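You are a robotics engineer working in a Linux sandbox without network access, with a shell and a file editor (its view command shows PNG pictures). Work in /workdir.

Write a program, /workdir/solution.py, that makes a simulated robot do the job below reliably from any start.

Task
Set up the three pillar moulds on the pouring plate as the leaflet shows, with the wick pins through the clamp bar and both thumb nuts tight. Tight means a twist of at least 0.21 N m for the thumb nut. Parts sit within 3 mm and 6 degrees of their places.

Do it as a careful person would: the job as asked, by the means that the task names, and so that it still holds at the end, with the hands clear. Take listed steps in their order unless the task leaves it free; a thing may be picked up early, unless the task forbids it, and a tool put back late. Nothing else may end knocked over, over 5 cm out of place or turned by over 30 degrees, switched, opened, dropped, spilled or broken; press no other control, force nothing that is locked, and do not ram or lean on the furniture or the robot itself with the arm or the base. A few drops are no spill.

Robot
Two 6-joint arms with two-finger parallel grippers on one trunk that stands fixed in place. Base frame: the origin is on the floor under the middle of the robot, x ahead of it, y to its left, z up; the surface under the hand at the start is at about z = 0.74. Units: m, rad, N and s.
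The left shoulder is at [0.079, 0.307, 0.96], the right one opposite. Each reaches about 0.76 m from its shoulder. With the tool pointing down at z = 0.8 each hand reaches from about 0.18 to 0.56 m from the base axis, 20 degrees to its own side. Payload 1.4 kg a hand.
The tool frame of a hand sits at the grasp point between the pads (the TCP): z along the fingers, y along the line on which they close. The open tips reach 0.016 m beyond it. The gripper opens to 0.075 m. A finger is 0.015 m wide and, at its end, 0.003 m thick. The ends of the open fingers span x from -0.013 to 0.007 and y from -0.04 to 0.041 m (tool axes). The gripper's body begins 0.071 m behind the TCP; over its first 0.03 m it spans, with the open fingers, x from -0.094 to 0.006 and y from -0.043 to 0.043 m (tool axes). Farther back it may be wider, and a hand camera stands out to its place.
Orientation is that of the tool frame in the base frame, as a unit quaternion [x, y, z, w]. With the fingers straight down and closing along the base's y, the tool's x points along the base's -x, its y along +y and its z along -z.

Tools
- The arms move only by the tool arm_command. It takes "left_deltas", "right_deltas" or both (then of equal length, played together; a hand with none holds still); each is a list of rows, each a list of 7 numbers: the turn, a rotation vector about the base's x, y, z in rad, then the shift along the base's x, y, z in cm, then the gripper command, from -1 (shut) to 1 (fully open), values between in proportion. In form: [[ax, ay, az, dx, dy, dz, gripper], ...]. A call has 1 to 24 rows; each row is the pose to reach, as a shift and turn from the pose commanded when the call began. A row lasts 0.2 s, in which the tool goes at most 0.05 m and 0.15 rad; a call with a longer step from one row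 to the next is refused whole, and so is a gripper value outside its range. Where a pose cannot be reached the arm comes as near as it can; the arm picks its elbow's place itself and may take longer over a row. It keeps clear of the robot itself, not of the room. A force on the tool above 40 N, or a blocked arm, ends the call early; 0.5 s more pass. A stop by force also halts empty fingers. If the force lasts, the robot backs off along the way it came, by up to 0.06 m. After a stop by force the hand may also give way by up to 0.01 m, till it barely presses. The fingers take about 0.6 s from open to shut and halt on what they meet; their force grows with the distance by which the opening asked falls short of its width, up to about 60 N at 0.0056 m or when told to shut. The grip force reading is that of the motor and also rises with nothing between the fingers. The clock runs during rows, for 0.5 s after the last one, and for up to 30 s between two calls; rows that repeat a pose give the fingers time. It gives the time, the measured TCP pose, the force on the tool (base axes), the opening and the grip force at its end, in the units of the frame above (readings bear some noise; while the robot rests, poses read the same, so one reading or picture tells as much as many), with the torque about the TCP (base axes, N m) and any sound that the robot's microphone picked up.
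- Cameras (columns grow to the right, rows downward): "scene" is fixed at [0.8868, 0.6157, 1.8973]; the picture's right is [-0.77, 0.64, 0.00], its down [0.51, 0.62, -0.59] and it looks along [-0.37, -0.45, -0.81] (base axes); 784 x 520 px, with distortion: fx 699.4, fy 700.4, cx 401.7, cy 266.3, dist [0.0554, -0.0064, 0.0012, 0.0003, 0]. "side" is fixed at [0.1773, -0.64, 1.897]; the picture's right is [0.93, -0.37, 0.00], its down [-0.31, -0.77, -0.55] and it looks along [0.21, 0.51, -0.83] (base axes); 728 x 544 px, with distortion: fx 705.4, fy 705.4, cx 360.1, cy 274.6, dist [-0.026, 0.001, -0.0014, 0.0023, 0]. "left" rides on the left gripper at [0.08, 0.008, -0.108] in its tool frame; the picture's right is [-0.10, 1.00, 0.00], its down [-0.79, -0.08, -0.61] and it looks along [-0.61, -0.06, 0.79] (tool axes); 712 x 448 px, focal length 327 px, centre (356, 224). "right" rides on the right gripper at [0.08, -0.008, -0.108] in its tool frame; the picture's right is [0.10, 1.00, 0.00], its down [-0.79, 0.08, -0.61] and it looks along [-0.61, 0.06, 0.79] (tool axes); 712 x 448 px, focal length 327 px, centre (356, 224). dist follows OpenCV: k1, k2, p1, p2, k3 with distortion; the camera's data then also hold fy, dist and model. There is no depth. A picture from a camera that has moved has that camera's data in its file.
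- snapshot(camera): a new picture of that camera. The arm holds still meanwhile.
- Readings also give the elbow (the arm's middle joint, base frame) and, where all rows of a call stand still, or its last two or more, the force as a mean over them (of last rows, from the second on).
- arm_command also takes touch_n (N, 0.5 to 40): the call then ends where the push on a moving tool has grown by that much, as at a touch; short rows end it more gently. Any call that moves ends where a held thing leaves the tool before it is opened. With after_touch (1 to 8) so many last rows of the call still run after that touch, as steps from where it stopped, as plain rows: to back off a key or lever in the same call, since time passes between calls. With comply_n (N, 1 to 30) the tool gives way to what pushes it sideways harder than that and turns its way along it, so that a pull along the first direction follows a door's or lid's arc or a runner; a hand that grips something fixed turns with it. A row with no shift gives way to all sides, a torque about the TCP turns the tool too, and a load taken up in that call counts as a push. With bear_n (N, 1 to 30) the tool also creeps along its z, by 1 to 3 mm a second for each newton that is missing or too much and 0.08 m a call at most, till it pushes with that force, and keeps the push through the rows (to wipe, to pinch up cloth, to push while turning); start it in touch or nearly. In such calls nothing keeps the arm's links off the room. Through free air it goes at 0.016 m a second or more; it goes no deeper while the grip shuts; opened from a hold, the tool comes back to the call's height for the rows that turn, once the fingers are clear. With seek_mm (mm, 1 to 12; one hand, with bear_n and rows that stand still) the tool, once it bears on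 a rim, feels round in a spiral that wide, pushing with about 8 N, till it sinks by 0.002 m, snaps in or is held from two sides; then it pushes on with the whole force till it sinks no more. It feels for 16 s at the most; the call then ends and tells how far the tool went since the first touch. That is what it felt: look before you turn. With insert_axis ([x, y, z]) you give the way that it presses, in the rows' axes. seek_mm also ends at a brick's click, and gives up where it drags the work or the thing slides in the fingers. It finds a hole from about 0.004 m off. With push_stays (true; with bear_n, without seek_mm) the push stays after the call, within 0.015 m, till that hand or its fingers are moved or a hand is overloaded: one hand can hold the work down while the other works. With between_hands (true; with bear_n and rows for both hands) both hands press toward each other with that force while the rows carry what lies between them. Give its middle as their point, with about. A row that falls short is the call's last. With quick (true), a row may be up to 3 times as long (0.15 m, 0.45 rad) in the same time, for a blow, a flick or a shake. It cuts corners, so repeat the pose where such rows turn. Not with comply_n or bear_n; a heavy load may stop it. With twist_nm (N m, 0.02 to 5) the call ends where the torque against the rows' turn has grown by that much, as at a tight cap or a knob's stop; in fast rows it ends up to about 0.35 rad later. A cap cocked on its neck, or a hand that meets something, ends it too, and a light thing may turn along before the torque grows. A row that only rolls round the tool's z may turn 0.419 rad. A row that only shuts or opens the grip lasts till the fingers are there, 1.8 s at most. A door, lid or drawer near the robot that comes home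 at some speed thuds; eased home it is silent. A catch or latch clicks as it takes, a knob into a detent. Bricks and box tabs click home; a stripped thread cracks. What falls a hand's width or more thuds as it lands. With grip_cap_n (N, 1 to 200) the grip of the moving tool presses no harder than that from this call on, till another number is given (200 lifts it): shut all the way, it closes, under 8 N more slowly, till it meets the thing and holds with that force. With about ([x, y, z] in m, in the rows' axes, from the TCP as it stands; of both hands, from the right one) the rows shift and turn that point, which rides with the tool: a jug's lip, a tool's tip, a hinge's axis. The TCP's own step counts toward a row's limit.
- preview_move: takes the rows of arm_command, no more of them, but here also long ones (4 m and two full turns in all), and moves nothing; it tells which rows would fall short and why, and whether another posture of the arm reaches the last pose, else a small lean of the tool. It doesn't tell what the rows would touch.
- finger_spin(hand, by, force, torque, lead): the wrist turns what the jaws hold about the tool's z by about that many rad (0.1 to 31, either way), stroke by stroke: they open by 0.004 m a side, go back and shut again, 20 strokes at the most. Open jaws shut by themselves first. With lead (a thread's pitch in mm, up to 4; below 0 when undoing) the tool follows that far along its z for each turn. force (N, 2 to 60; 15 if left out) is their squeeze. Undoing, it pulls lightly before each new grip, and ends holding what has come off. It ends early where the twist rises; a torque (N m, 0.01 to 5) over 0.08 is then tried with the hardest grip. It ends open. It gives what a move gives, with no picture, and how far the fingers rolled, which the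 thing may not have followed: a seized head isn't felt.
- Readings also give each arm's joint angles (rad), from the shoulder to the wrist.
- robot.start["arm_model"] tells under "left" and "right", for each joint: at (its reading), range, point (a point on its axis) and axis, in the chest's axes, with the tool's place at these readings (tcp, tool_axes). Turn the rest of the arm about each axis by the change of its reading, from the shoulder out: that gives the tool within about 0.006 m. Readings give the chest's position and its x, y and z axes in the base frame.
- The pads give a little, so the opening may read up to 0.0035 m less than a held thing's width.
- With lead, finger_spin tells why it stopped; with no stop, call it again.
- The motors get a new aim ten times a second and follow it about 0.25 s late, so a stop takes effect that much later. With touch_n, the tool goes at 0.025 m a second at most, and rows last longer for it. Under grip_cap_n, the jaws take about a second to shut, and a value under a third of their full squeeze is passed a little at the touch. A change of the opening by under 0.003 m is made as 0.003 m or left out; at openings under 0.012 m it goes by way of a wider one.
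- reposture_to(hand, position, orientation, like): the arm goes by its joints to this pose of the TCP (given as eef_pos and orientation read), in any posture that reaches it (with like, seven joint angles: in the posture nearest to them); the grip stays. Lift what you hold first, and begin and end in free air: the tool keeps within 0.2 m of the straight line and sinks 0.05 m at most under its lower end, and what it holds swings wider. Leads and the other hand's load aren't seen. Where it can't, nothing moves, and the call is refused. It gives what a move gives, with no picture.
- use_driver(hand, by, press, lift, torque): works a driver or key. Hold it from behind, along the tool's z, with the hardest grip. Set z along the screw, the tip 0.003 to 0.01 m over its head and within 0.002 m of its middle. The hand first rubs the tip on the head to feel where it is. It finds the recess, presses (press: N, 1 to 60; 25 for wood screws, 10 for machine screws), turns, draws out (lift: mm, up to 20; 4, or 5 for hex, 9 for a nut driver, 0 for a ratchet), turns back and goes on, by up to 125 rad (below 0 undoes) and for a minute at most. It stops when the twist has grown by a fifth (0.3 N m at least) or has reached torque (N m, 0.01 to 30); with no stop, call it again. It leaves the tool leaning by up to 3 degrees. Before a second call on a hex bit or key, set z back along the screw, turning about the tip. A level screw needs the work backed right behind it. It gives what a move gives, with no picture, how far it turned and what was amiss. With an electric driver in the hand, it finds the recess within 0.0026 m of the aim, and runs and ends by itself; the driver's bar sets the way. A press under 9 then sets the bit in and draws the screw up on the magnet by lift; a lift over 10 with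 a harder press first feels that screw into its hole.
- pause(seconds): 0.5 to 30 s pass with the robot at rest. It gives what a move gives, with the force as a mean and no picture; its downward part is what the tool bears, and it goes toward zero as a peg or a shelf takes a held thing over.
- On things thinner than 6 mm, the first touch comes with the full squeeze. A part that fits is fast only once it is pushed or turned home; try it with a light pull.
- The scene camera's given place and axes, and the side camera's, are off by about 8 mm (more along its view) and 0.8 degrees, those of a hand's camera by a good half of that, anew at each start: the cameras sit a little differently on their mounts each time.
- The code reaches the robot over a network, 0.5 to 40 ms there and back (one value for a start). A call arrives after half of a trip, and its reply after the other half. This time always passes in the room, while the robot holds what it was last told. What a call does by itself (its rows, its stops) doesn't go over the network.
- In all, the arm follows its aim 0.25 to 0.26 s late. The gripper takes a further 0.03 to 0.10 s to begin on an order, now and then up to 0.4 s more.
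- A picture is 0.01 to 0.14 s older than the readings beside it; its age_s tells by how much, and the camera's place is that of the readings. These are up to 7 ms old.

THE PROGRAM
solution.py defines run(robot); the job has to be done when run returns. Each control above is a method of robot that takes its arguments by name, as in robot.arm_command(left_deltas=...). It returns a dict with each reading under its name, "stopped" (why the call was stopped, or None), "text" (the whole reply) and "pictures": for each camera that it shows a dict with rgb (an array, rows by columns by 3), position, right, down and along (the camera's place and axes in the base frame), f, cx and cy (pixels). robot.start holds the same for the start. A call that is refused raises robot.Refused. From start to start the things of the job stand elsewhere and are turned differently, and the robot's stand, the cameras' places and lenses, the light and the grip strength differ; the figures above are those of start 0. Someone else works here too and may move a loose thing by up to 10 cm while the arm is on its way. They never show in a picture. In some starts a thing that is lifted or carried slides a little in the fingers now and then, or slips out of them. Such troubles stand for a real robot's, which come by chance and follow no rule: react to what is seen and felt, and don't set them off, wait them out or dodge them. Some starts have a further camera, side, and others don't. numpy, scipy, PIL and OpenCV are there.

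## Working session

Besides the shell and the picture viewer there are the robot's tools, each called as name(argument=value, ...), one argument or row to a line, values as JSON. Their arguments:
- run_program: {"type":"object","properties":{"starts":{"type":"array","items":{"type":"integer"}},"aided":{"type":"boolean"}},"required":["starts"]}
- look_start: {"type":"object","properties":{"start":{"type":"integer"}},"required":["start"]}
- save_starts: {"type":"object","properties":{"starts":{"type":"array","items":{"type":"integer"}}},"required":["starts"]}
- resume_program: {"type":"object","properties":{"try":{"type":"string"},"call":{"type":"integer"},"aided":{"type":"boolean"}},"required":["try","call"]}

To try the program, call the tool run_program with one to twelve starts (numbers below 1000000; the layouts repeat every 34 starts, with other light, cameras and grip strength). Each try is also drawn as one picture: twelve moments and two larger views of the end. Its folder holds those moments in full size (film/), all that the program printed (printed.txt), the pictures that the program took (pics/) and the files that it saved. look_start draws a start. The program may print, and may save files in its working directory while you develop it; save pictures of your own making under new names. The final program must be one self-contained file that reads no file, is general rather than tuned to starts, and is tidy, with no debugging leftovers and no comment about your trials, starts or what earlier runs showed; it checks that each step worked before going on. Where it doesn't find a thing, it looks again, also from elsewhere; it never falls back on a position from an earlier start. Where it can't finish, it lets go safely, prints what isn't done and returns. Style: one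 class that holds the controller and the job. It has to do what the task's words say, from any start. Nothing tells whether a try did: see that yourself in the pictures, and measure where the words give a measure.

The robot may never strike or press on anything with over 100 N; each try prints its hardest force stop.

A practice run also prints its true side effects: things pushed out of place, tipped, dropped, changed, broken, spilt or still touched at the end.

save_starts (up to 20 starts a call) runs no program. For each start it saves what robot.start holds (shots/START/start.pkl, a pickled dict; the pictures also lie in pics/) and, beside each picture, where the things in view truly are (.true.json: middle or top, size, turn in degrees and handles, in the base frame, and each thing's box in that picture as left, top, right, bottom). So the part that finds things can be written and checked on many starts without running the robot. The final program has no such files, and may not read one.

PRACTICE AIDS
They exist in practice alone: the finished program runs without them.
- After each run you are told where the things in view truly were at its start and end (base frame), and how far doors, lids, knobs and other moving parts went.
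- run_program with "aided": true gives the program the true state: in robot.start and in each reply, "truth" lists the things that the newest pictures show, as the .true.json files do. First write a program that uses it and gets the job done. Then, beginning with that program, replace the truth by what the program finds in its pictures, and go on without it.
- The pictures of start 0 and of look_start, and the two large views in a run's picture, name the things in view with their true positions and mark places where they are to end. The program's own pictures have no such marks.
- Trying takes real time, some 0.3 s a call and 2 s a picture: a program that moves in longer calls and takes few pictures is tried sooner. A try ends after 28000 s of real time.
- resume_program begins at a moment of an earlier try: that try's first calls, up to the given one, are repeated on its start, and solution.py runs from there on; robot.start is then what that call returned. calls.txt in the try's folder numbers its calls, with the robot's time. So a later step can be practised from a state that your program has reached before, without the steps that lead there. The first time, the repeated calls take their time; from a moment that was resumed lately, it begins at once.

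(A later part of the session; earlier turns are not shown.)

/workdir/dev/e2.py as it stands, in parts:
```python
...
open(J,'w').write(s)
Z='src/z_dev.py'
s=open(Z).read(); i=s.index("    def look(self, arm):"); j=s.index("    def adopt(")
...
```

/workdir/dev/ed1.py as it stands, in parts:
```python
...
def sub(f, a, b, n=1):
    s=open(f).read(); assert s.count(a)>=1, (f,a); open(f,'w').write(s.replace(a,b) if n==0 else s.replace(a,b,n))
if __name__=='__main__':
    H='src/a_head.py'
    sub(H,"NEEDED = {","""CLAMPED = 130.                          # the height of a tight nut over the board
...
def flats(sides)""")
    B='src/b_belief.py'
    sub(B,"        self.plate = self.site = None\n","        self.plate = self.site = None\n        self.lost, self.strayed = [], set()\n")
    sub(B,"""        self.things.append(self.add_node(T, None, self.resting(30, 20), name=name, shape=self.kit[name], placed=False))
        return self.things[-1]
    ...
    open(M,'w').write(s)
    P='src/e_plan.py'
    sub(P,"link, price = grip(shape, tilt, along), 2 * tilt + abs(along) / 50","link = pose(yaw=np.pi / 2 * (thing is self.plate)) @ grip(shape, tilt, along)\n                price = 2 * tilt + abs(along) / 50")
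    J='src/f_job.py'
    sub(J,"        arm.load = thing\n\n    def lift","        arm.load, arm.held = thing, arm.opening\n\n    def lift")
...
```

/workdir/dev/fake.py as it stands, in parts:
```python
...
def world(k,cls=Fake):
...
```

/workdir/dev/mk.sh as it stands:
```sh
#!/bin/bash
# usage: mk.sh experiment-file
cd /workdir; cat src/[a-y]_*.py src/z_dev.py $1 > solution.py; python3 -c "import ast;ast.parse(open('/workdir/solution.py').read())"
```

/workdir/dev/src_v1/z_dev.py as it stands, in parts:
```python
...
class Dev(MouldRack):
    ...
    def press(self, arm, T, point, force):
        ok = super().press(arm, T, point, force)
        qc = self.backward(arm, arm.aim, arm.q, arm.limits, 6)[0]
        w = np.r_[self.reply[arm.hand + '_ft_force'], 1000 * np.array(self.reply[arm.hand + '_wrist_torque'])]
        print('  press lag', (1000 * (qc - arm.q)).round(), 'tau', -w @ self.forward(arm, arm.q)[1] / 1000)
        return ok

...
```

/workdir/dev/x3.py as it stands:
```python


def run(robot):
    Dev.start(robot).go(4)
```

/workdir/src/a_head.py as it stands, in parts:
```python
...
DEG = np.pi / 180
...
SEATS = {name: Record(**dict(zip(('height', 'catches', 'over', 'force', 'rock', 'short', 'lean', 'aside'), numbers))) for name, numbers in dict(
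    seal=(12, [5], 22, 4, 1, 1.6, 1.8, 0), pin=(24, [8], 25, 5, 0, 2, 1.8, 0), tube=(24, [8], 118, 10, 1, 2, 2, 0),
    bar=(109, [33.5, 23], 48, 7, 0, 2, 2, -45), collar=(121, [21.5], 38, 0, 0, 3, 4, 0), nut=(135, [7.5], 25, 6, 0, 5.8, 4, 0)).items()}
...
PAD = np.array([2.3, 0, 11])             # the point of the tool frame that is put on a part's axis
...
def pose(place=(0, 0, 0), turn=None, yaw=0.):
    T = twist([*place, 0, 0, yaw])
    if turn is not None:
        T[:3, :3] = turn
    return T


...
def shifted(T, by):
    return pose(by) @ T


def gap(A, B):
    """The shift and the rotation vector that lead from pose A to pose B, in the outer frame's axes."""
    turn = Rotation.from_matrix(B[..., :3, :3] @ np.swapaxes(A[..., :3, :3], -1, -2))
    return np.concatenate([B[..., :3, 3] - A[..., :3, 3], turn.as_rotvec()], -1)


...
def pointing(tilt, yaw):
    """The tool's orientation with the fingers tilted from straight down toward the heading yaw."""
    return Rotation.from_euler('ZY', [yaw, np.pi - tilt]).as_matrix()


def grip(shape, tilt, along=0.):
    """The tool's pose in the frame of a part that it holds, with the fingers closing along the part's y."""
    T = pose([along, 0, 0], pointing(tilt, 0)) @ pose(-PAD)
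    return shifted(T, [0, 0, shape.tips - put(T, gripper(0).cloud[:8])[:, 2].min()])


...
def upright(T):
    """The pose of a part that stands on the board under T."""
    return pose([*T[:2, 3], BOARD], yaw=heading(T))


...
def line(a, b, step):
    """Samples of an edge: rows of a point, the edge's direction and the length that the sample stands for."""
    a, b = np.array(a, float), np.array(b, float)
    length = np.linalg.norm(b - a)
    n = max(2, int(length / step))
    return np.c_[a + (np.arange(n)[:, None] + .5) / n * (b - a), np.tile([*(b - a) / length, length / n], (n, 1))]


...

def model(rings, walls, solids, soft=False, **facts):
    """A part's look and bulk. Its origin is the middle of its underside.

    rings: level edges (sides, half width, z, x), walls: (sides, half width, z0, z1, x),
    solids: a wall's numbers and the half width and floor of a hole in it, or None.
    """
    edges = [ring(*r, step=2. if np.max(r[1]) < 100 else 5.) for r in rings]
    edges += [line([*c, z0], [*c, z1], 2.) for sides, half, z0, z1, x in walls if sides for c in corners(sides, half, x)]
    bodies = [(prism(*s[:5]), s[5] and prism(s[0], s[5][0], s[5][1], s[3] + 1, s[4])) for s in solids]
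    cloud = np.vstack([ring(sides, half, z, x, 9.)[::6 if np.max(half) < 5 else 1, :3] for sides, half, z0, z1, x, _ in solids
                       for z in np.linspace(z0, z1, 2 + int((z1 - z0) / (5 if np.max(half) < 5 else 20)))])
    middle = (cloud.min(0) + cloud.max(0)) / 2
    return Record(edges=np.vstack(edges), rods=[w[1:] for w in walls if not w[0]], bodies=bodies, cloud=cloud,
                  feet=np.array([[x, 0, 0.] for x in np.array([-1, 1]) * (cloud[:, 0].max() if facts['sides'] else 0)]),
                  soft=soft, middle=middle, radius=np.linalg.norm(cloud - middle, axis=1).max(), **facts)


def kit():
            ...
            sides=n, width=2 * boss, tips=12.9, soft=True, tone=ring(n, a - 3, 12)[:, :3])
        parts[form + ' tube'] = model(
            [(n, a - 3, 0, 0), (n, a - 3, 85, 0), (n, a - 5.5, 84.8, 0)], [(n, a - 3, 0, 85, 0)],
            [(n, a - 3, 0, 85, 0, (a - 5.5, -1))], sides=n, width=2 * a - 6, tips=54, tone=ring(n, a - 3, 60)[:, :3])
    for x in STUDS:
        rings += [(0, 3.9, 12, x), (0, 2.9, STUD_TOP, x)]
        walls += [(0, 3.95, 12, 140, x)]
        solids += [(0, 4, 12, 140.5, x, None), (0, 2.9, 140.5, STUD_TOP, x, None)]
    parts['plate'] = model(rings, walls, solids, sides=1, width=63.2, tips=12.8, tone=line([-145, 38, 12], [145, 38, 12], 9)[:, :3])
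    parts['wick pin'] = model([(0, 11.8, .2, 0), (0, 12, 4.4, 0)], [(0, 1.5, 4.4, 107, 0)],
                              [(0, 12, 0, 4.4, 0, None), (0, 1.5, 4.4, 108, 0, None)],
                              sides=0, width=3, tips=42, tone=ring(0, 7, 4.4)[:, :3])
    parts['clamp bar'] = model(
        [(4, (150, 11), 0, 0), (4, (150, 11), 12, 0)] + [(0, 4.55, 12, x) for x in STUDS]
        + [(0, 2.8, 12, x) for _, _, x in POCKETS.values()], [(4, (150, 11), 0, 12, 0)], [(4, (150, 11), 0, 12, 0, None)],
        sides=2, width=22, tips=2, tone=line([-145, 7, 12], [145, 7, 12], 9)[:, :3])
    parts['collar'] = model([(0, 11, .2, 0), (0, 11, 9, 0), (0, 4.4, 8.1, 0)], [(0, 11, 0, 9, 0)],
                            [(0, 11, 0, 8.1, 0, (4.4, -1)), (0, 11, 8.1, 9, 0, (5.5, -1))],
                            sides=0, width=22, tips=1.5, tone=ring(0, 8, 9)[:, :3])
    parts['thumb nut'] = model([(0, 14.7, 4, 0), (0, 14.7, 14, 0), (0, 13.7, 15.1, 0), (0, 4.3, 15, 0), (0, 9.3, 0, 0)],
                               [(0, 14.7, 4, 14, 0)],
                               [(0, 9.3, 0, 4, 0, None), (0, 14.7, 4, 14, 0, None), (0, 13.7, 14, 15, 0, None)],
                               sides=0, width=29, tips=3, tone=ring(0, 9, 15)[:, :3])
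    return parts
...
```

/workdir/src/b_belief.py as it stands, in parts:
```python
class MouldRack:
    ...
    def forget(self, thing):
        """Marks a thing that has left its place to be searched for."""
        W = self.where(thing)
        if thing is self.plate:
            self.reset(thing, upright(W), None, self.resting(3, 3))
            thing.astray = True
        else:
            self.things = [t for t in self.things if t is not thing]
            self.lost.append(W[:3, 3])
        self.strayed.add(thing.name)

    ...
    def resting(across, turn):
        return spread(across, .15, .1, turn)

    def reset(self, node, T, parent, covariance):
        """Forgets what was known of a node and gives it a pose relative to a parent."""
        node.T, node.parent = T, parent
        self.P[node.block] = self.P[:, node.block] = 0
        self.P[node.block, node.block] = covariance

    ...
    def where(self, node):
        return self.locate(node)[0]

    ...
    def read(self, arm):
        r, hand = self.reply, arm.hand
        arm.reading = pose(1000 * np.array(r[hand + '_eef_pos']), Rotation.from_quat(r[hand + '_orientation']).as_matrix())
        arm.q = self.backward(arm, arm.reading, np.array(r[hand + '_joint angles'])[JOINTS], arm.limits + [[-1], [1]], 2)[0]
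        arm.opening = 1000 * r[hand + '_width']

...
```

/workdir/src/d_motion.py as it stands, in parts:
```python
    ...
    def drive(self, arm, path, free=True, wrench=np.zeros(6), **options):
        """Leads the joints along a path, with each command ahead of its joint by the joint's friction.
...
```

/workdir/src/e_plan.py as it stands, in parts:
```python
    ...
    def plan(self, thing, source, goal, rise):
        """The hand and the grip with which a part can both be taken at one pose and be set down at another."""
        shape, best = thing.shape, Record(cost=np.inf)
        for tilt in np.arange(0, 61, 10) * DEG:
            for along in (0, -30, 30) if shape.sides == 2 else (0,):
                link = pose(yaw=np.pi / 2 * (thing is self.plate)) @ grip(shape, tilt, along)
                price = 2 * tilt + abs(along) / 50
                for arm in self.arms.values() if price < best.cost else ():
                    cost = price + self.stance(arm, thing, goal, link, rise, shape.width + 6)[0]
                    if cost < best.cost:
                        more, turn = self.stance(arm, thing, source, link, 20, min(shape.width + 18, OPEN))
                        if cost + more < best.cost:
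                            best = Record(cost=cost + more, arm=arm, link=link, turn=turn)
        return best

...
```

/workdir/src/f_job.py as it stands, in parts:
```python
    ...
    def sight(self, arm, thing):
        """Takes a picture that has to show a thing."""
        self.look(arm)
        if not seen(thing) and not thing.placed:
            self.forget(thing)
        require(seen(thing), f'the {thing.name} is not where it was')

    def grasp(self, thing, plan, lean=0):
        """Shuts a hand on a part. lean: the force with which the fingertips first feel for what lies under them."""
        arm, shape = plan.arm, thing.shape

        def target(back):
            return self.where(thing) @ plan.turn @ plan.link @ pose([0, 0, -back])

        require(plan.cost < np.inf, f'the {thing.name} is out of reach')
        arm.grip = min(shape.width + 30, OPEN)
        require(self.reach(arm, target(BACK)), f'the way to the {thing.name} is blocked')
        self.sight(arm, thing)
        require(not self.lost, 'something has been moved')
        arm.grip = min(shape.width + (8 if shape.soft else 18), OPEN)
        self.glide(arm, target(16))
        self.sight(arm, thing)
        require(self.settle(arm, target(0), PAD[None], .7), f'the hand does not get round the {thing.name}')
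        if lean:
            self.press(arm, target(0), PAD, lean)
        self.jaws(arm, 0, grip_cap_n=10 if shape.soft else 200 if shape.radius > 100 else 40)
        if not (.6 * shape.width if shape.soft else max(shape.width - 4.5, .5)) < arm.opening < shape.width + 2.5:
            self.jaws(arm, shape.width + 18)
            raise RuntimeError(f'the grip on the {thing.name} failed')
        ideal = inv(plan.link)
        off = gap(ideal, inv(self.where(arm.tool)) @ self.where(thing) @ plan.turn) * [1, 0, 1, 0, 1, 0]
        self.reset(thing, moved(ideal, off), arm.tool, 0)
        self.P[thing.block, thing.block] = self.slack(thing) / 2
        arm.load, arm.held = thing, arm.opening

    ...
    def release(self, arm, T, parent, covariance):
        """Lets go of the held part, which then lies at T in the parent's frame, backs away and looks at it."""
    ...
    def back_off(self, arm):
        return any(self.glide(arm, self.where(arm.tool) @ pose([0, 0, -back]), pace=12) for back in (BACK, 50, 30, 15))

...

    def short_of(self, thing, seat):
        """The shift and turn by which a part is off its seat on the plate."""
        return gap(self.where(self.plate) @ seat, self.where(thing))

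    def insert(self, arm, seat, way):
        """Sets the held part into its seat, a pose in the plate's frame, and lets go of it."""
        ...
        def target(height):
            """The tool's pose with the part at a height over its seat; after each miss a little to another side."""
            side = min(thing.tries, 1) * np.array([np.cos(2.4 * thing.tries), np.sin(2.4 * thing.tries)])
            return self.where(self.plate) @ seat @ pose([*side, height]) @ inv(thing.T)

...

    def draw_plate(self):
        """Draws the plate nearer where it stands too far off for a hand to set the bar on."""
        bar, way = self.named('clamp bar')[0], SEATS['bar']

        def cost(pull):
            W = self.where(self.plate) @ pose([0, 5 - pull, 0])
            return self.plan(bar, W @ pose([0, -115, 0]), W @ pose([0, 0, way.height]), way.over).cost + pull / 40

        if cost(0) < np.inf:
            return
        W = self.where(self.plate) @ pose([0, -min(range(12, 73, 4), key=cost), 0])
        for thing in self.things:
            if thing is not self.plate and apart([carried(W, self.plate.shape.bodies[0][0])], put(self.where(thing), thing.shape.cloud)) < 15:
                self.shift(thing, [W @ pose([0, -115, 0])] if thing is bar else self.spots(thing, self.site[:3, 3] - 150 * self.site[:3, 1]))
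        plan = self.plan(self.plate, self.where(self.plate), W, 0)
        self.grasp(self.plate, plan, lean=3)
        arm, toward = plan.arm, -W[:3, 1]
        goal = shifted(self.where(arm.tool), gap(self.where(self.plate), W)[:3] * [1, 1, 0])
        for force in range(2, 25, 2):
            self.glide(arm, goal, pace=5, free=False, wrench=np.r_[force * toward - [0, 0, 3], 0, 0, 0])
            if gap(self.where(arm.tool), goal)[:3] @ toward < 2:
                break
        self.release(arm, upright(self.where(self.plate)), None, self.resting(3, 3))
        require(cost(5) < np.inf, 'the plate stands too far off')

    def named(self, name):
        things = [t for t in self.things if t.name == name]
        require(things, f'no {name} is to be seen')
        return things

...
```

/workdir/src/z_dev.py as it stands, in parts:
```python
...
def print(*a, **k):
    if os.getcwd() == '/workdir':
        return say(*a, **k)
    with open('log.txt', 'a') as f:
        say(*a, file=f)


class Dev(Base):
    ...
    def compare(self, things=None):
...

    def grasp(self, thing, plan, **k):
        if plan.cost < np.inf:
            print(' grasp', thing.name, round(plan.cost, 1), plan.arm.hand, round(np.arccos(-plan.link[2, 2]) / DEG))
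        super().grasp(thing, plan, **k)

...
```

```bash
cd /workdir; cat dev/fake.py; for s in 14 10 6 17; do echo == $s; awk '/STEP 1 /,/STEP 2 /' runs/040_start$s/log.txt | cut -c1-200 | head -24; done
```

```text
"""Offline smoke test: perfect kinematics, no pictures."""
import sys,json,glob; sys.path.insert(0,'/workdir/dev')
from t2 import layout
exec(''.join(open(f).read() for f in sorted(glob.glob('/workdir/src/[a-z]_*.py'))))
import collections,inspect
names=collections.Counter(l.split('def ')[1].split('(')[0] for f in sorted(glob.glob('/workdir/src/[b-y]_*.py')) for l in open(f) if l.startswith('    def '))
assert max(names.values())==1,names.most_common(2)
FRICTION*=0; STIFFNESS=STIFFNESS*1e9
class Robot:
    class Refused(Exception): pass
    def __init__(s,start): s.start=start; s.r={k:v for k,v in start.items() if k!='pictures'}; s.r['stopped']=None; s.n=0; s.low=99
    def arm_command(s,left_deltas=None,right_deltas=None,**o):
        m=s.m; hand='left' if left_deltas else 'right'; arm=m.arms[hand]; rows=np.array(left_deltas or right_deltas)
        assert len(rows)<=24 and np.abs(rows[:,6]).max()<=1
        P=np.array([moved(arm.aim,np.r_[10*r[3:6],r[:3]]) for r in rows]); st=gap(np.r_[[arm.aim],P[:-1]],P); k=3 if o.get('quick') else 1
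        assert np.linalg.norm(st[:,:3],axis=1).max()<=50*k and np.linalg.norm(st[:,3:],axis=1).max()<=.15*k
        q=arm.q
        for T in P: q,miss=m.backward(arm,T,q,arm.limits,8)
        r=s.r=dict(s.r); T=m.forward(arm,q)[0]
        r[hand+'_eef_pos']=T[:3,3]/1000; r[hand+'_orientation']=Rotation.from_matrix(T[:3,:3]).as_quat(); j=np.zeros(7); j[JOINTS]=q; r[hand+'_joint angles']=j
        w=(rows[-1,6]+1)/2*OPEN; r[hand+'_wrist_torque']=[0,0,0]; r[hand+'_ft_force']=[0,0,0]
        r[hand+'_finger_force']=5
        if w<1:
            p=put(T,PAD[None])[0]; t=arm.load or min(m.things,key=lambda t:np.linalg.norm(m.where(t)[:3,3]+[0,0,t.shape.tips+4]-p)); w=t.shape.width-.5
            if t.placed and t.name=='thumb nut':
                t.T[2,3]+=gap(arm.reading,T)[5]*1.25/2/np.pi; r[hand+'_wrist_torque']=[0,0,max(0,(130.2-t.T[2,3])*2)]
                if 'twist_nm' in o and t.T[2,3]<130.1: t.T[2,3]=130.1; r['stopped']='the torque grew'
                else: r['stopped']=None
        else: r['stopped']=None
        r[hand+'_width']=w/1000; r['time_s']=round(r['time_s']+.2*len(rows)+.5,1); s.n+=1
        return r
class Fake(Base):
    def look(s,arm):
        for t in s.things: t.score=1.
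        return Record(aligned=True)
    def survey(s): pass
    def grasp(s,t,p,**k):
        s.log.append(f"{t.name[0]}{t.name.split()[-1][0]}{p.arm.hand[0].upper()}{np.arccos(-p.link[2,2])/DEG:.0f}" if p.cost<np.inf else 'INF'); super().grasp(t,p,**k)
    def swing(s,p):
        w=super().swing(p); s.log.append(f"~{w.arm.hand[0].upper()}{np.arccos(-w.link[2,2])/DEG:.0f}/{np.ptp(w.yaws)/DEG:.0f}"); return w
    def attempt(s,step):
        def logged():
            try: return step()
            except RuntimeError as e: s.log.append(f'<<{e}>>'); raise
        return super().attempt(logged)
def world(k,cls=Fake):
    s0=pickle.load(open(f'/workdir/shots/{k}/start.pkl','rb'))
    tr=sum((json.load(open(f))['things'] for f in glob.glob(f'/workdir/shots/{k}/pics/*.true.json')),[])
    r=Robot(s0); m=r.m=cls(r); m.log=[]
    for n,T in layout(tr):
        if n=='board': continue
        if n=='clamp bar':
            b=[t for t in tr if t['name']==n]
            if b: T=pose([*(1000*np.array(b[0]['centre'][:2])),751],yaw=b[0]['yaw']*DEG)
        t=m.add_thing(NM(n),T)
    m.plate=m.things[0]; m.site=m.where(m.plate)
    return m
if __name__=='__main__':
  for k in [int(a) for a in sys.argv[1:]] or range(34):
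    m=world(k); t0=time.time(); m.run()
    print(k,m.site[:2,3].round(),'pull',round(np.linalg.norm((m.site-m.where(m.plate))[:2,3])),'calls',m.robot.n,'t',m.reply['time_s'],'cpu',round(time.time()-t0),' '.join(m.log),flush=True)
== 14
STEP 1 plate within reach
 grasp plate 1.2 left 30
  look 27 left t=84.2 [-0.8  0.9  1.1] [-0.1  0.2  0.1] ppl0.96 sse1.14 rtu1.12 0.2 
  look 29 left t=86.1 [ 0.2 -1.6 -0.1] [-0.   0.1  0.3] ppl0.90 rtu0.70 0.2 
  settle True 11 [[-0.1, -1.2, -0.0]] sag [-0. -2.  6. -1. -0. -2.] fr [2. 7. 3. 3. 4. 3.]
  jaws 64.4 59.9
  FORGET plate [536.  40. 753.] 0.9040213356892062
   ! 43 99.9 stopped in row 6 (left hand): the held thing left the tool; the commanded pose is now the measured one {} [533.  40. 781.] 0.0
 TROUBLE 43 99.9 RuntimeError('the plate slipped out of the fingers')
  look 46 left t=104.8 [-13.7  -0.8  -0.3] [ 0.1  0.1 -0.1] ppl0.75 cba1.13 sse1.10 htu1.09 0.4 
 grasp plate 1.2 left 30
  look 48 left t=115.5 [-0.4  1.6 -0.3] [-0.1 -0.2  0.1] ppl0.88 sse1.13 rtu1.12 0.2 
  look 50 left t=117.4 [-1.2 -0.4  0.4] [ 0.1  0.  -0.2] ppl0.93 rtu1.12 0.2 
  jaws 64.4 59.9
  FORGET plate [487.  44. 754.] 0.9295501658864465
   ! 54 125.3 stopped in row 14 (left hand): the held thing left the tool; the commanded pose is now the measured one {} [483.  44. 782.] 0.0
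 TROUBLE 54 125.3 RuntimeError('the plate slipped out of the fingers')
  look 57 left t=130.1 UNALIGNED [0. 0. 0.] [0. 0. 0.]  0.3 
  look 59 left t=131.2 [-9.1 -1.3  0.5] [ 0.   0.2 -0. ] ppl1.03 cba1.16 0.4 
CHECKPOINT stage 2 call 59 t=131.2 cpu=47 clock=01:05:36
STEP 2 hexagon seal at the hexagon pocket
== 10
STEP 1 plate within reach
 grasp plate 0.7 left 20
  look 31 left t=89.7 [-0.8  0.2 -0.4] [-0.1 -0.   0.1] ppl0.91 sse1.06 rtu1.04 0.2 
  look 33 left t=91.5 [-0.6 -1.6 -0.2] [ 0.1  0.1 -0.2] ppl0.88 0.2 
  settle True 4 [[-0.3, -0.6, 0.3]] sag [ 0.  1. -1.  1. -1. -0.] fr [3. 7. 5. 4. 4. 3.]
  jaws 64.4 59.1
  FORGET plate [519. 147. 754.] 0.8831054622008236
   ! 40 100.1 stopped in row 9 (left hand): the held thing left the tool; the commanded pose is now the measured one {} [517. 148. 782.] 0.0
 TROUBLE 40 100.1 RuntimeError('the plate slipped out of the fingers')
  look 43 left t=104.5 UNALIGNED [0. 0. 0.] [0. 0. 0.]  0.4 
  look 45 left t=105.6 [-13.   -1.8  -0.7] [-0.   0.   1.2] ppl1.02 cba0.91 stu1.11 htu1.02 0.5 
 grasp clamp bar 1.4 left 0
  look 47 left t=116.4 [-0.8 -0.5 -0.3] [ 0.  -0.1  0.1] ppl0.93 cba1.14 rtu1.08 0.2 
  FORGET clamp bar [400. 153. 751.] 0.20101054233104007
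  look 49 left t=118.2 [-0.7  0.2  0.8] [ 0.  -0.2  0. ] ppl0.90 cba0.20 0.2 
  FORGET clamp bar [400. 153. 751.] 0.20101054233104007
 TROUBLE 49 118.2 RuntimeError('the clamp bar is not where it was')
  look 51 left t=123.9 [ 0.6 -0.  -0.6] [-0.2 -0.3  0. ] ppl1.05 rse1.07 stu1.11 htu1.08 0.1 
  finds [('clamp bar', 0.73, [440.0, 212.0]), ('clamp bar', 0.73, [440.0, 212.0]), ('clamp bar', 0.57, [441.0, 243.0]), ('clamp bar', 0.56, [441.0, 243.0])] 50
 grasp clamp bar 1.5 left 0
  look 53 left t=140.4 [ 0.1 -1.  -0.5] [-0.2  0.1  0.1] ppl0.96 cba1.13 0.2 
  look 55 left t=142.2 [ 0.1 -0.7 -0.6] [-0.   0.1  0. ] ppl0.87 cba1.12 0.2 
  jaws 21.2 58.9
  look 60 left t=148.3 [-0.2  0.9  0.2] [-0.1 -0.   0.1] ppl0.89 rtu1.10 cba1.13 0.1  slid [0.2 0.  0.1] [ 0.  -0.1 -0. ]
== 6
STEP 1 plate within reach
 grasp clamp bar 1.3 left 0
  look 32 left t=87.8 [ 0.5 -1.2  0. ] [-0.  -0.4  0.1] ppl0.98 cba1.14 rtu1.09 0.2 
  look 34 left t=89.6 [ 0.2 -2.4  0.7] [ 0.   0.  -0.1] ppl0.97 cba1.14 rtu1.02 0.2 
  jaws 21.5 49.9
  look 39 left t=95.4 [ 1.6 -0.6 -0.1] [-0.1  0.2 -0.1] ppl0.93 cba1.09 0.2  slid [-0.   0.  -0.3] [-0.   0.1  0. ]
  look 45 left t=102.4 [-0.2 -0.7  0. ] [ 0.  -0.2 -0.1] ppl0.94 cba1.14 rtu1.07 0.3 
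   cmp clamp bar [373.7 146.  757.1] [-10.3  -3.    0.1] -90.3 -92.0 tilt 0 rel [  -3.6 -167.     6. ]
 grasp plate 0.5 left 10
  look 47 left t=108.0 [-1.1  1.5 -0.1] [-0.1  0.2  0. ] ppl0.96 sse1.11 rtu1.03 0.3 
  look 49 left t=109.8 [-0.6  1.3 -0.2] [ 0.  0. -0.] ppl0.93 0.2 
  jaws 64.6 49.7
  look 60 left t=124.7 [0.5 0.6 0. ] [0.  0.  0.1] ppl0.96 sse1.03 rtu1.09 0.2 
   cmp plate [489.1 148.9 822.3] [-9.9 -0.1  0.3] -90.2 -92.0 tilt 0 rel [ 0.  0. 71.]
CHECKPOINT stage 2 call 60 t=124.7 cpu=38 clock=01:05:24
STEP 2 hexagon seal at the hexagon pocket
== 17
STEP 1 plate within reach
 grasp clamp bar 1.5 left 0
  look 36 left t=88.3 [-0.7 -0.1  0.8] [0.2 0.1 0.2] ppl0.86 cba1.11 stu1.14 0.3 
  look 38 left t=90.1 [-0.3 -0.   0.3] [-0.1  0.   0.1] ppl0.84 cba1.10 0.3 
  jaws 21.5 60.1
  look 43 left t=96.0 [-0.1  0.   0.6] [-0.  -0.1  0. ] ppl0.87 cba1.10 0.2  slid [ 1. -0.  0.] [-0. -0.  0.]
  look 49 left t=103.5 [ 0.2 -0.6 -0.9] [-0.1 -0.3 -0.1] ppl0.87 cba1.11 htu1.01 rtu0.99 0.3 
   cmp clamp bar [387.5 266.3 757.1] [-16.5  -5.7   0.1] -90.1 91.0 tilt 0 rel [   3.1 -149.     6. ]
 grasp plate 0.4 left 10
  look 51 left t=108.9 [-1.2  0.1  0.6] [ 0. -0.  0.] ppl0.91 sse1.07 0.2 
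  look 53 left t=110.6 [ 0.1  0.4 -0.7] [0.1 0.1 0.1] ppl0.83 0.2 
  jaws 64.4 60.2
  look 65 left t=126.0 [-1.6  0.6  0.1] [0.1 0.1 0.2] ppl0.90 sse1.07 rtu0.99 0.2 
   cmp plate [506.3 267.7 822.3] [-17.7  -8.3   0.3] -91.6 -91.0 tilt 0 rel [-0.  0. 71.]
CHECKPOINT stage 2 call 65 t=126.0 cpu=34 clock=01:04:38
STEP 2 hexagon seal at the hexagon pocket
```

```bash
cd /workdir; ls dev; ls shots | wc -l; ls runs/040_start14 | head -30; nproc; df -h /workdir | tail -1; du -sh runs
```

```text
armcls.txt
base.py
crop.py
dump
e2.py
ed1.py
fake.py
feas.py
fing.pkl
fing.py
free.py
held.py
ins.py
j1.py
j2.py
j3.py
kin.py
lk.py
mk.sh
mont.py
mv.py
o1.py
p1.py
q1.py
q2.py
q3.py
resume.txt
sheet.py
src_v1
src_v2
t1.py
t10.py
t11.py
t12.py
t2.py
t3.py
t4.py
t5.py
t6.py
t7.py
t8.py
t8b.py
t8c.py
t9.py
tab.py
tri.py
vis0.py
ws.py
x1.py
x10.py
x11.py
x12.py
x2.py
x3.py
x4.py
x5.py
x6.py
x7.py
x8.py
x9.py
zoom.py
34
calls.txt
ck_105.pkl
ck_130.pkl
ck_23.pkl
ck_59.pkl
film
film.png
lk_101.pkl
lk_105.pkl
lk_107.pkl
lk_109.pkl
lk_11.pkl
lk_117.pkl
lk_119.pkl
lk_126.pkl
lk_130.pkl
lk_132.pkl
lk_134.pkl
lk_141.pkl
lk_143.pkl
lk_145.pkl
lk_147.pkl
lk_15.pkl
lk_153.pkl
lk_155.pkl
lk_157.pkl
lk_159.pkl
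lk_17.pkl
lk_170.pkl
lk_172.pkl
2
/dev/vda        252G  6.2G   75G   8% /
4.5G	runs
```

```bash
cd /workdir; for s in 17 6 1 23 28; do echo == $s; grep -E "cmp|STEP [0-4] |TROUBLE" runs/040_start$s/log.txt | cut -c1-150 | head -12; done; for s in 17 6 1 23 28; do echo == 033 $s; grep -E "cmp|STEP [0-4] |TROUBLE" runs/033_start$s/log.txt 2>/dev/null| cut -c1-150 | head -8; done
```

```text
== 17
STEP 0 parts found
STEP 1 plate within reach
   cmp clamp bar [387.5 266.3 757.1] [-16.5  -5.7   0.1] -90.1 91.0 tilt 0 rel [   3.1 -149.     6. ]
   cmp plate [506.3 267.7 822.3] [-17.7  -8.3   0.3] -91.6 -91.0 tilt 0 rel [-0.  0. 71.]
STEP 2 hexagon seal at the hexagon pocket
 TROUBLE 72 135.8 RuntimeError('the left arm was stopped')
 TROUBLE 81 145.0 RuntimeError('the left arm was stopped')
 TROUBLE 90 154.4 RuntimeError('the grip on the hexagon seal failed')
 TROUBLE 98 162.8 RuntimeError('the left arm was stopped')
 TROUBLE 106 171.6 RuntimeError('the left arm was stopped')
 TROUBLE 117 182.2 RuntimeError('the left arm was stopped')
== 6
STEP 0 parts found
STEP 1 plate within reach
   cmp clamp bar [373.7 146.  757.1] [-10.3  -3.    0.1] -90.3 -92.0 tilt 0 rel [  -3.6 -167.     6. ]
   cmp plate [489.1 148.9 822.3] [-9.9 -0.1  0.3] -90.2 -92.0 tilt 0 rel [ 0.  0. 71.]
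STEP 2 hexagon seal at the hexagon pocket
 TROUBLE 67 135.2 RuntimeError('the left arm was stopped')
 TROUBLE 78 145.8 RuntimeError('the left arm was stopped')
 TROUBLE 88 154.9 RuntimeError('the left arm was stopped')
   cmp hexagon seal [488.6 227.9 774.1] [-13.4  -0.1   1.1] -30.2 -152.0 tilt 0 rel [-79.    2.9  22. ]
STEP 3 round seal at the round pocket
 TROUBLE 112 194.1 RuntimeError('the left arm was stopped')
   cmp round seal [488.2 149.2 774. ] [-10.8  -0.8   1. ] 44.7 -60.0 tilt 0 rel [-1. -0. 22.]
== 1
STEP 0 parts found
STEP 1 plate within reach
   cmp plate [496.8 182.9 822.3] [-16.2   2.9   0.3] -90.1 -90.0 tilt 0 rel [ 0.  0. 71.]
STEP 2 hexagon seal at the hexagon pocket
 TROUBLE 55 109.0 RuntimeError('the left arm was stopped')
 TROUBLE 63 117.9 RuntimeError('the left arm was stopped')
 TROUBLE 72 127.0 RuntimeError('the left arm was stopped')
 TROUBLE 84 138.0 RuntimeError('the left arm was stopped')
 TROUBLE 92 146.2 RuntimeError('the left arm was stopped')
 TROUBLE 107 159.6 RuntimeError('the left arm was stopped')
== 23
STEP 0 parts found
STEP 1 plate within reach
   cmp clamp bar [385.4 300.6 757.1] [-4.6  0.6  0.1] 88.6 88.0 tilt 0 rel [  -0.9 -175.1    6. ]
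   cmp plate [487.3 298.7 822.2] [-3.7  2.7  0.2] -91.3 -92.0 tilt 0 rel [ 0. -0. 71.]
STEP 2 hexagon seal at the hexagon pocket
 TROUBLE 70 152.0 RuntimeError('the left arm was stopped')
 TROUBLE 73 155.6 RuntimeError('the hexagon seal is not where it was')
 TROUBLE 84 171.2 RuntimeError('the left arm was stopped')
 TROUBLE 110 201.0 RuntimeError('the left arm was stopped')
   cmp hexagon seal [487.7 377.3 773.4] [-6.3  2.3  0.4] -31.0 -92.0 tilt 0 rel [-79.    1.8  22. ]
STEP 3 round seal at the round pocket
 TROUBLE 133 233.1 RuntimeError('the left arm was stopped')
== 28
STEP 0 parts found
STEP 1 plate within reach
STEP 2 hexagon seal at the hexagon pocket
 TROUBLE 32 80.9 RuntimeError('the left arm was stopped')
 TROUBLE 40 89.6 RuntimeError('the left arm was stopped')
 TROUBLE 52 101.5 RuntimeError('the left arm was stopped')
 TROUBLE 65 114.0 RuntimeError('the left arm was stopped')
 TROUBLE 75 123.4 RuntimeError('the left arm was stopped')
 TROUBLE 78 126.8 RuntimeError('the hexagon seal is not where it was')
== 033 17
== 033 6
STEP 0 parts found
STEP 1 plate within reach
STEP 2 hexagon seal at the hexagon pocket
   cmp hexagon seal [541.1 225.3 773.2] [-11.9   2.3   0.2] 28.1 -93.0 tilt 0 rel [-78.    1.6  22. ]
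STEP 3 round seal at the round pocket
   cmp round seal [543.4 146.1 773.3] [-6.6  2.1  0.3] -15.7 -125.0 tilt 0 rel [ 1.  0. 22.]
STEP 4 square seal at the square pocket
   cmp square seal [542.   67.9 773.4] [-6.   0.9  0.4] -1.2 -92.0 tilt 0 rel [78.  -1.2 22. ]
== 033 1
== 033 23
STEP 0 parts found
STEP 1 plate within reach
   cmp clamp bar [384.9 300.3 757. ] [-5.1  0.3  0. ] 88.6 88.0 tilt 0 rel [  -0.4 -175.1    6. ]
   cmp plate [489.6 298.7 822.3] [-5.4  1.7  0.3] -92.1 -92.0 tilt 0 rel [ 0.  0. 71.]
STEP 2 hexagon seal at the hexagon pocket
   cmp hexagon seal [491.7 375.6 773.4] [-6.3  1.6  0.4] 27.4 -93.0 tilt 0 rel [-77.1   0.3  22. ]
STEP 3 round seal at the round pocket
   cmp round seal [488.8 297.8 773.5] [-5.2  0.8  0.5] 28.1 -112.0 tilt 0 rel [ 0. -1. 22.]
== 033 28
STEP 0 parts found
STEP 1 plate within reach
STEP 2 hexagon seal at the hexagon pocket
   cmp hexagon seal [502.3 160.9 774. ] [-5.7  2.9  1. ] -29.3 -150.0 tilt 0 rel [-78.    0.7  22. ]
STEP 3 round seal at the round pocket
   cmp round seal [503.4  83.  773.9] [-4.6  3.   0.9] -29.5 -127.0 tilt 0 rel [ 0.  0. 22.]
STEP 4 square seal at the square pocket
   cmp square seal [507.2   3.9 773.7] [-3.8  1.9 -1.3] -1.2 -92.0 tilt 5 rel [78.   2.5 24. ]
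```

```bash
cd /workdir; sed -n 28,62p runs/040_start14/calls.txt | cut -c1-330
```

```text
28 86.1 s arm_command
29 86.1 s snapshot
30 87.1 s arm_command
31 87.8 s arm_command
32 88.6 s arm_command
33 89.6 s arm_command
34 90.4 s arm_command
35 91.1 s arm_command
36 91.9 s arm_command
37 92.6 s arm_command
38 93.4 s arm_command
39 94.2 s arm_command
40 95.0 s arm_command
41 96.5 s arm_command
42 97.7 s arm_command
43 99.9 s arm_command
44 101.9 s arm_command
45 104.8 s arm_command
46 104.8 s snapshot
47 115.5 s arm_command
48 115.6 s snapshot
49 117.4 s arm_command
50 117.4 s snapshot
51 118.6 s arm_command
52 120.1 s arm_command
53 121.3 s arm_command
54 125.3 s arm_command
55 127.2 s arm_command
56 130.1 s arm_command
57 130.1 s snapshot
58 131.2 s arm_command
59 131.2 s snapshot
60 136.0 s arm_command
61 136.0 s snapshot
62 138.3 s arm_command
```

View /workdir/runs/040_start6/film.png

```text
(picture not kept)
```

```bash
cd /workdir; cat > dev/pull.py <<'E'
import sys; sys.argv=sys.argv[:1]+sys.argv[1:]
exec(open('/workdir/dev/fake.py').read().split("if __name__=='__main__'")[0])
for k in [int(a) for a in sys.argv[1:]] or range(34):
    m=world(k); bar,way=m.named('clamp bar')[0],SEATS['bar']
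    def cost(pull):
        W=m.where(m.plate)@pose([0,5-pull,0])
        return m.plan(bar,W@pose([0,-115,0]),W@pose([0,0,way.height]),way.over).cost
    c0=cost(0)
    print(k,m.site[:2,3].round(),round(c0,1),[round(cost(p),1) for p in range(10,71,10)] if c0>2.5 else '',flush=True)
E
python3 dev/pull.py
```

```text
0 [514.  45.] 2.5 
1 [558. 180.] inf [inf, inf, np.float64(3.5), np.float64(2.8), np.float64(2.3), np.float64(1.7), np.float64(1.6)]
2 [509. 180.] 2.3 
3 [417. 254.] 1.1 
4 [504. 202.] 1.7 
5 [560. 183.] inf [inf, inf, inf, np.float64(2.9), np.float64(2.4), np.float64(1.7), np.float64(1.6)]
6 [551. 145.] inf [inf, inf, np.float64(2.8), np.float64(2.4), np.float64(2.2), np.float64(1.8), np.float64(1.6)]
7 [458.  67.] 1.7 
8 [507. 189.] 2.3 
9 [456.  97.] 1.5 
10 [557. 148.] inf [inf, inf, inf, np.float64(2.9), np.float64(2.4), np.float64(2.2), np.float64(1.7)]
11 [413. 242.] 1.0 
12 [410. 125.] 1.1 
13 [408. 230.] 1.0 
14 [563.  41.] inf [np.float64(4.4), np.float64(4.1), np.float64(3.6), np.float64(2.8), np.float64(2.7), np.float64(2.3), np.float64(2.2)]
15 [565. 198.] inf [inf, inf, inf, inf, np.float64(3.5), np.float64(2.4), np.float64(1.6)]
16 [552. 281.] inf [inf, inf, inf, inf, np.float64(1.6), np.float64(1.4), np.float64(1.3)]
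17 [553. 275.] inf [inf, inf, inf, inf, np.float64(1.6), np.float64(1.4), np.float64(1.3)]
18 [510. 275.] inf [np.float64(1.5), np.float64(1.4), np.float64(1.3), np.float64(1.3), np.float64(1.2), np.float64(1.2), np.float64(1.1)]
19 [500. 187.] 1.7 
20 [465. 139.] 1.5 
21 [455. 129.] 1.4 
22 [458. 139.] 1.5 
23 [565. 294.] inf [inf, inf, inf, inf, inf, np.float64(1.7), np.float64(1.5)]
24 [515. 151.] 2.7 [np.float64(2.3), np.float64(2.1), np.float64(1.6), np.float64(1.5), np.float64(1.5), np.float64(1.3), np.float64(1.2)]
25 [414. 230.] 1.0 
26 [511. 182.] 2.3 
27 [466.  55.] 1.8 
28 [508.  80.] 2.3 
29 [411. 192.] 1.0 
30 [413. 254.] 1.0 
31 [458. 180.] 1.3 
32 [508. 280.] inf [np.float64(1.5), np.float64(1.4), np.float64(1.3), np.float64(1.2), np.float64(1.2), np.float64(1.2), np.float64(1.1)]
33 [464. 230.] 1.2 
```

```bash
cd /workdir; cp -r src dev/src_v3; cat > dev/e3.py <<'E'
import sys; sys.path.insert(0,'/workdir/dev')
from ed1 import sub
H='src/a_head.py'; P='src/e_plan.py'; J='src/f_job.py'; B='src/b_belief.py'
sub(H,"def model(rings, walls, solids, soft=False, **facts):","def model(rings, walls, solids, soft=False, holds=((0, 0, 0),), **facts):")
sub(H,"""    solids: a wall's numbers and the half width and floor of a hole in it, or None.
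""","""    solids: a wall's numbers and the half width and floor of a hole in it, or None,
    holds: where the fingers may take it (x, y, turn).
""")
sub(H,"""                  soft=soft, middle""","""                  holds=[pose([x, y, 0], yaw=yaw) for x, y, yaw in holds], soft=soft,
                  middle""")
sub(H,"""    parts['plate'] = model(rings, walls, solids, sides=1, width=63.2, tips=12.8, tone=line([-145, 38, 12], [145, 38, 12], 9)[:, :3])""",
"""    parts['plate'] = model(rings, walls, solids, sides=1, width=2, tips=12.8, holds=[(0, -12, np.pi / 2)],
                           tone=line([-145, 38, 12], [145, 38, 12], 9)[:, :3])""")
sub(H,"sides=2, width=22, tips=2, tone=","sides=2, width=22, tips=2, holds=[(x, 0, 0) for x in (0, -30, 30)], tone=")
sub(H,"def grip(shape, tilt, along=0.):","def grip(shape, tilt):")
sub(H,"T = pose([along, 0, 0], pointing(tilt, 0)) @ pose(-PAD)","T = pose(turn=pointing(tilt, 0)) @ pose(-PAD)")
sub(P,"""            for along in (0, -30, 30) if shape.sides == 2 else (0,):
                link = pose(yaw=np.pi / 2 * (thing is self.plate)) @ grip(shape, tilt, along)
                price = 2 * tilt + abs(along) / 50
""","""            for hold in shape.holds:
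                link, price = hold @ grip(shape, tilt), 2 * tilt + abs(hold[0, 3]) / 50
""")
sub(J,'''    def grasp(self, thing, plan, lean=0):
        """Shuts a hand on a part. lean: the force with which the fingertips first feel for what lies under them."""
''','''    def approach(self, thing, plan):
        """Brings an open hand to its hold on a part, with two looks on the way."""
''')
sub(J,"""        if lean:
            self.press(arm, target(0), PAD, lean)
""",'''
    def grasp(self, thing, plan):
        arm, shape = plan.arm, thing.shape
        self.approach(thing, plan)
''')
sub(J,'''        """Draws the plate nearer where it stands too far off for a hand to set the bar on."""''',
'''        """Draws the plate nearer by the wall of its middle pocket, where it stands too far off for setting the bar on."""''')
sub(J,"""        self.grasp(self.plate, plan, lean=3)
        arm, toward = plan.arm, -W[:3, 1]
        goal = shifted(self.where(arm.tool), gap(self.where(self.plate), W)[:3] * [1, 1, 0])
        for force in range(2, 25, 2):
            self.glide(arm, goal, pace=5, free=False, wrench=np.r_[force * toward - [0, 0, 3], 0, 0, 0])
            if gap(self.where(arm.tool), goal)[:3] @ toward < 2:
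                break
        self.release(arm, upright(self.where(self.plate)), None, self.resting(3, 3))
""","""        self.approach(self.plate, plan)
        arm, toward = plan.arm, -W[:3, 1]
        goal = W @ plan.link
        self.press(arm, self.where(arm.tool), PAD, 5)
        self.reset(self.plate, W, None, self.resting(8, 4))
        for force in range(0, 25, 2):
            self.glide(arm, goal, pace=5, free=False, wrench=np.r_[force * toward - [0, 0, 7], 0, 0, 0])
            if gap(self.where(arm.tool), goal)[:3] @ toward < 0:
                break
        self.drive(arm, [arm.q], free=False)
        self.back_off(arm)
        self.sight(arm, self.plate)
""")
sub(B,"self.reset(thing, upright(W), None, self.resting(3, 3))","self.reset(thing, upright(W), None, self.resting(10, 5))")
Z='src/z_dev.py'
sub(Z,"def grasp(self, thing, plan, **k):","def approach(self, thing, plan):")
sub(Z,"super().grasp(thing, plan, **k)","super().approach(thing, plan)")
sub(Z,"    def short_of(self, thing, seat):","""    def draw_plate(self):
        self.chatty = True
        try:
            super().draw_plate()
        finally:
            self.chatty = False
            self.compare()

    def glide(self, arm, T, **k):
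        done = super().glide(arm, T, **k)
        if getattr(self, 'chatty', 0) and 'wrench' in k:
            print('   pull', k['wrench'][:3].round(), gap(self.where(arm.tool), T)[:3].round(1), (gap(self.where(arm.tool), T)[3:] / DEG).round(1), self.reply[arm.hand + '_ft_force'])
        return done

    def short_of(self, thing, seat):""")
sub('dev/fake.py',"def grasp(s,t,p,**k):","def approach(s,t,p):")
sub('dev/fake.py',"super().grasp(t,p,**k)","super().approach(t,p)")
E
python3 dev/e3.py; (python3 dev/fake.py 14 23 & python3 dev/fake.py 10 15; wait)
```

```text
14 [563.  41.] pull 40 calls 338 t 647.6 cpu 41 ppL20 hsL50 rsL20 ssL30 wpL10 wpL20 wpL30 htL40 rtR40 stR30 cbR40 ccR50 ccR20 tnR50 tnR20 ~L20/120 ~R30/120 ~L20/120 ~R30/120 ~L20/120
10 [557. 148.] pull 64 calls 334 t 656.2 cpu 45 ppL10 hsL0 rsL0 ssL20 wpL10 wpL10 wpL30 htL10 rtR50 stL30 cbL0 ccL30 ccL30 tnL50 tnR30 ~L10/150 ~L30/120 ~L10/150 ~L30/120 ~L10/150
23 [565. 294.] pull 60 calls 325 t 633.5 cpu 45 cbL0 ppL10 hsL50 rsL0 ssL30 wpL20 wpL10 wpL40 htL10 rtL30 stL20 cbL0 ccL20 ccL20 tnL30 tnL40 ~L10/150 ~L10/150 ~L10/150 ~L10/150 ~L10/150
15 [565. 198.] pull 64 calls 328 t 630.6 cpu 43 ppL10 hsL0 rsL0 ssL30 wpL20 wpL10 wpL30 htL10 rtL40 stL30 cbL0 ccL30 ccL20 tnL40 tnR30 ~L10/150 ~L20/120 ~L10/150 ~L20/120 ~L10/150
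```

```bash
cd /workdir; dev/mk.sh dev/x3.py
```

```text
(no output)
```

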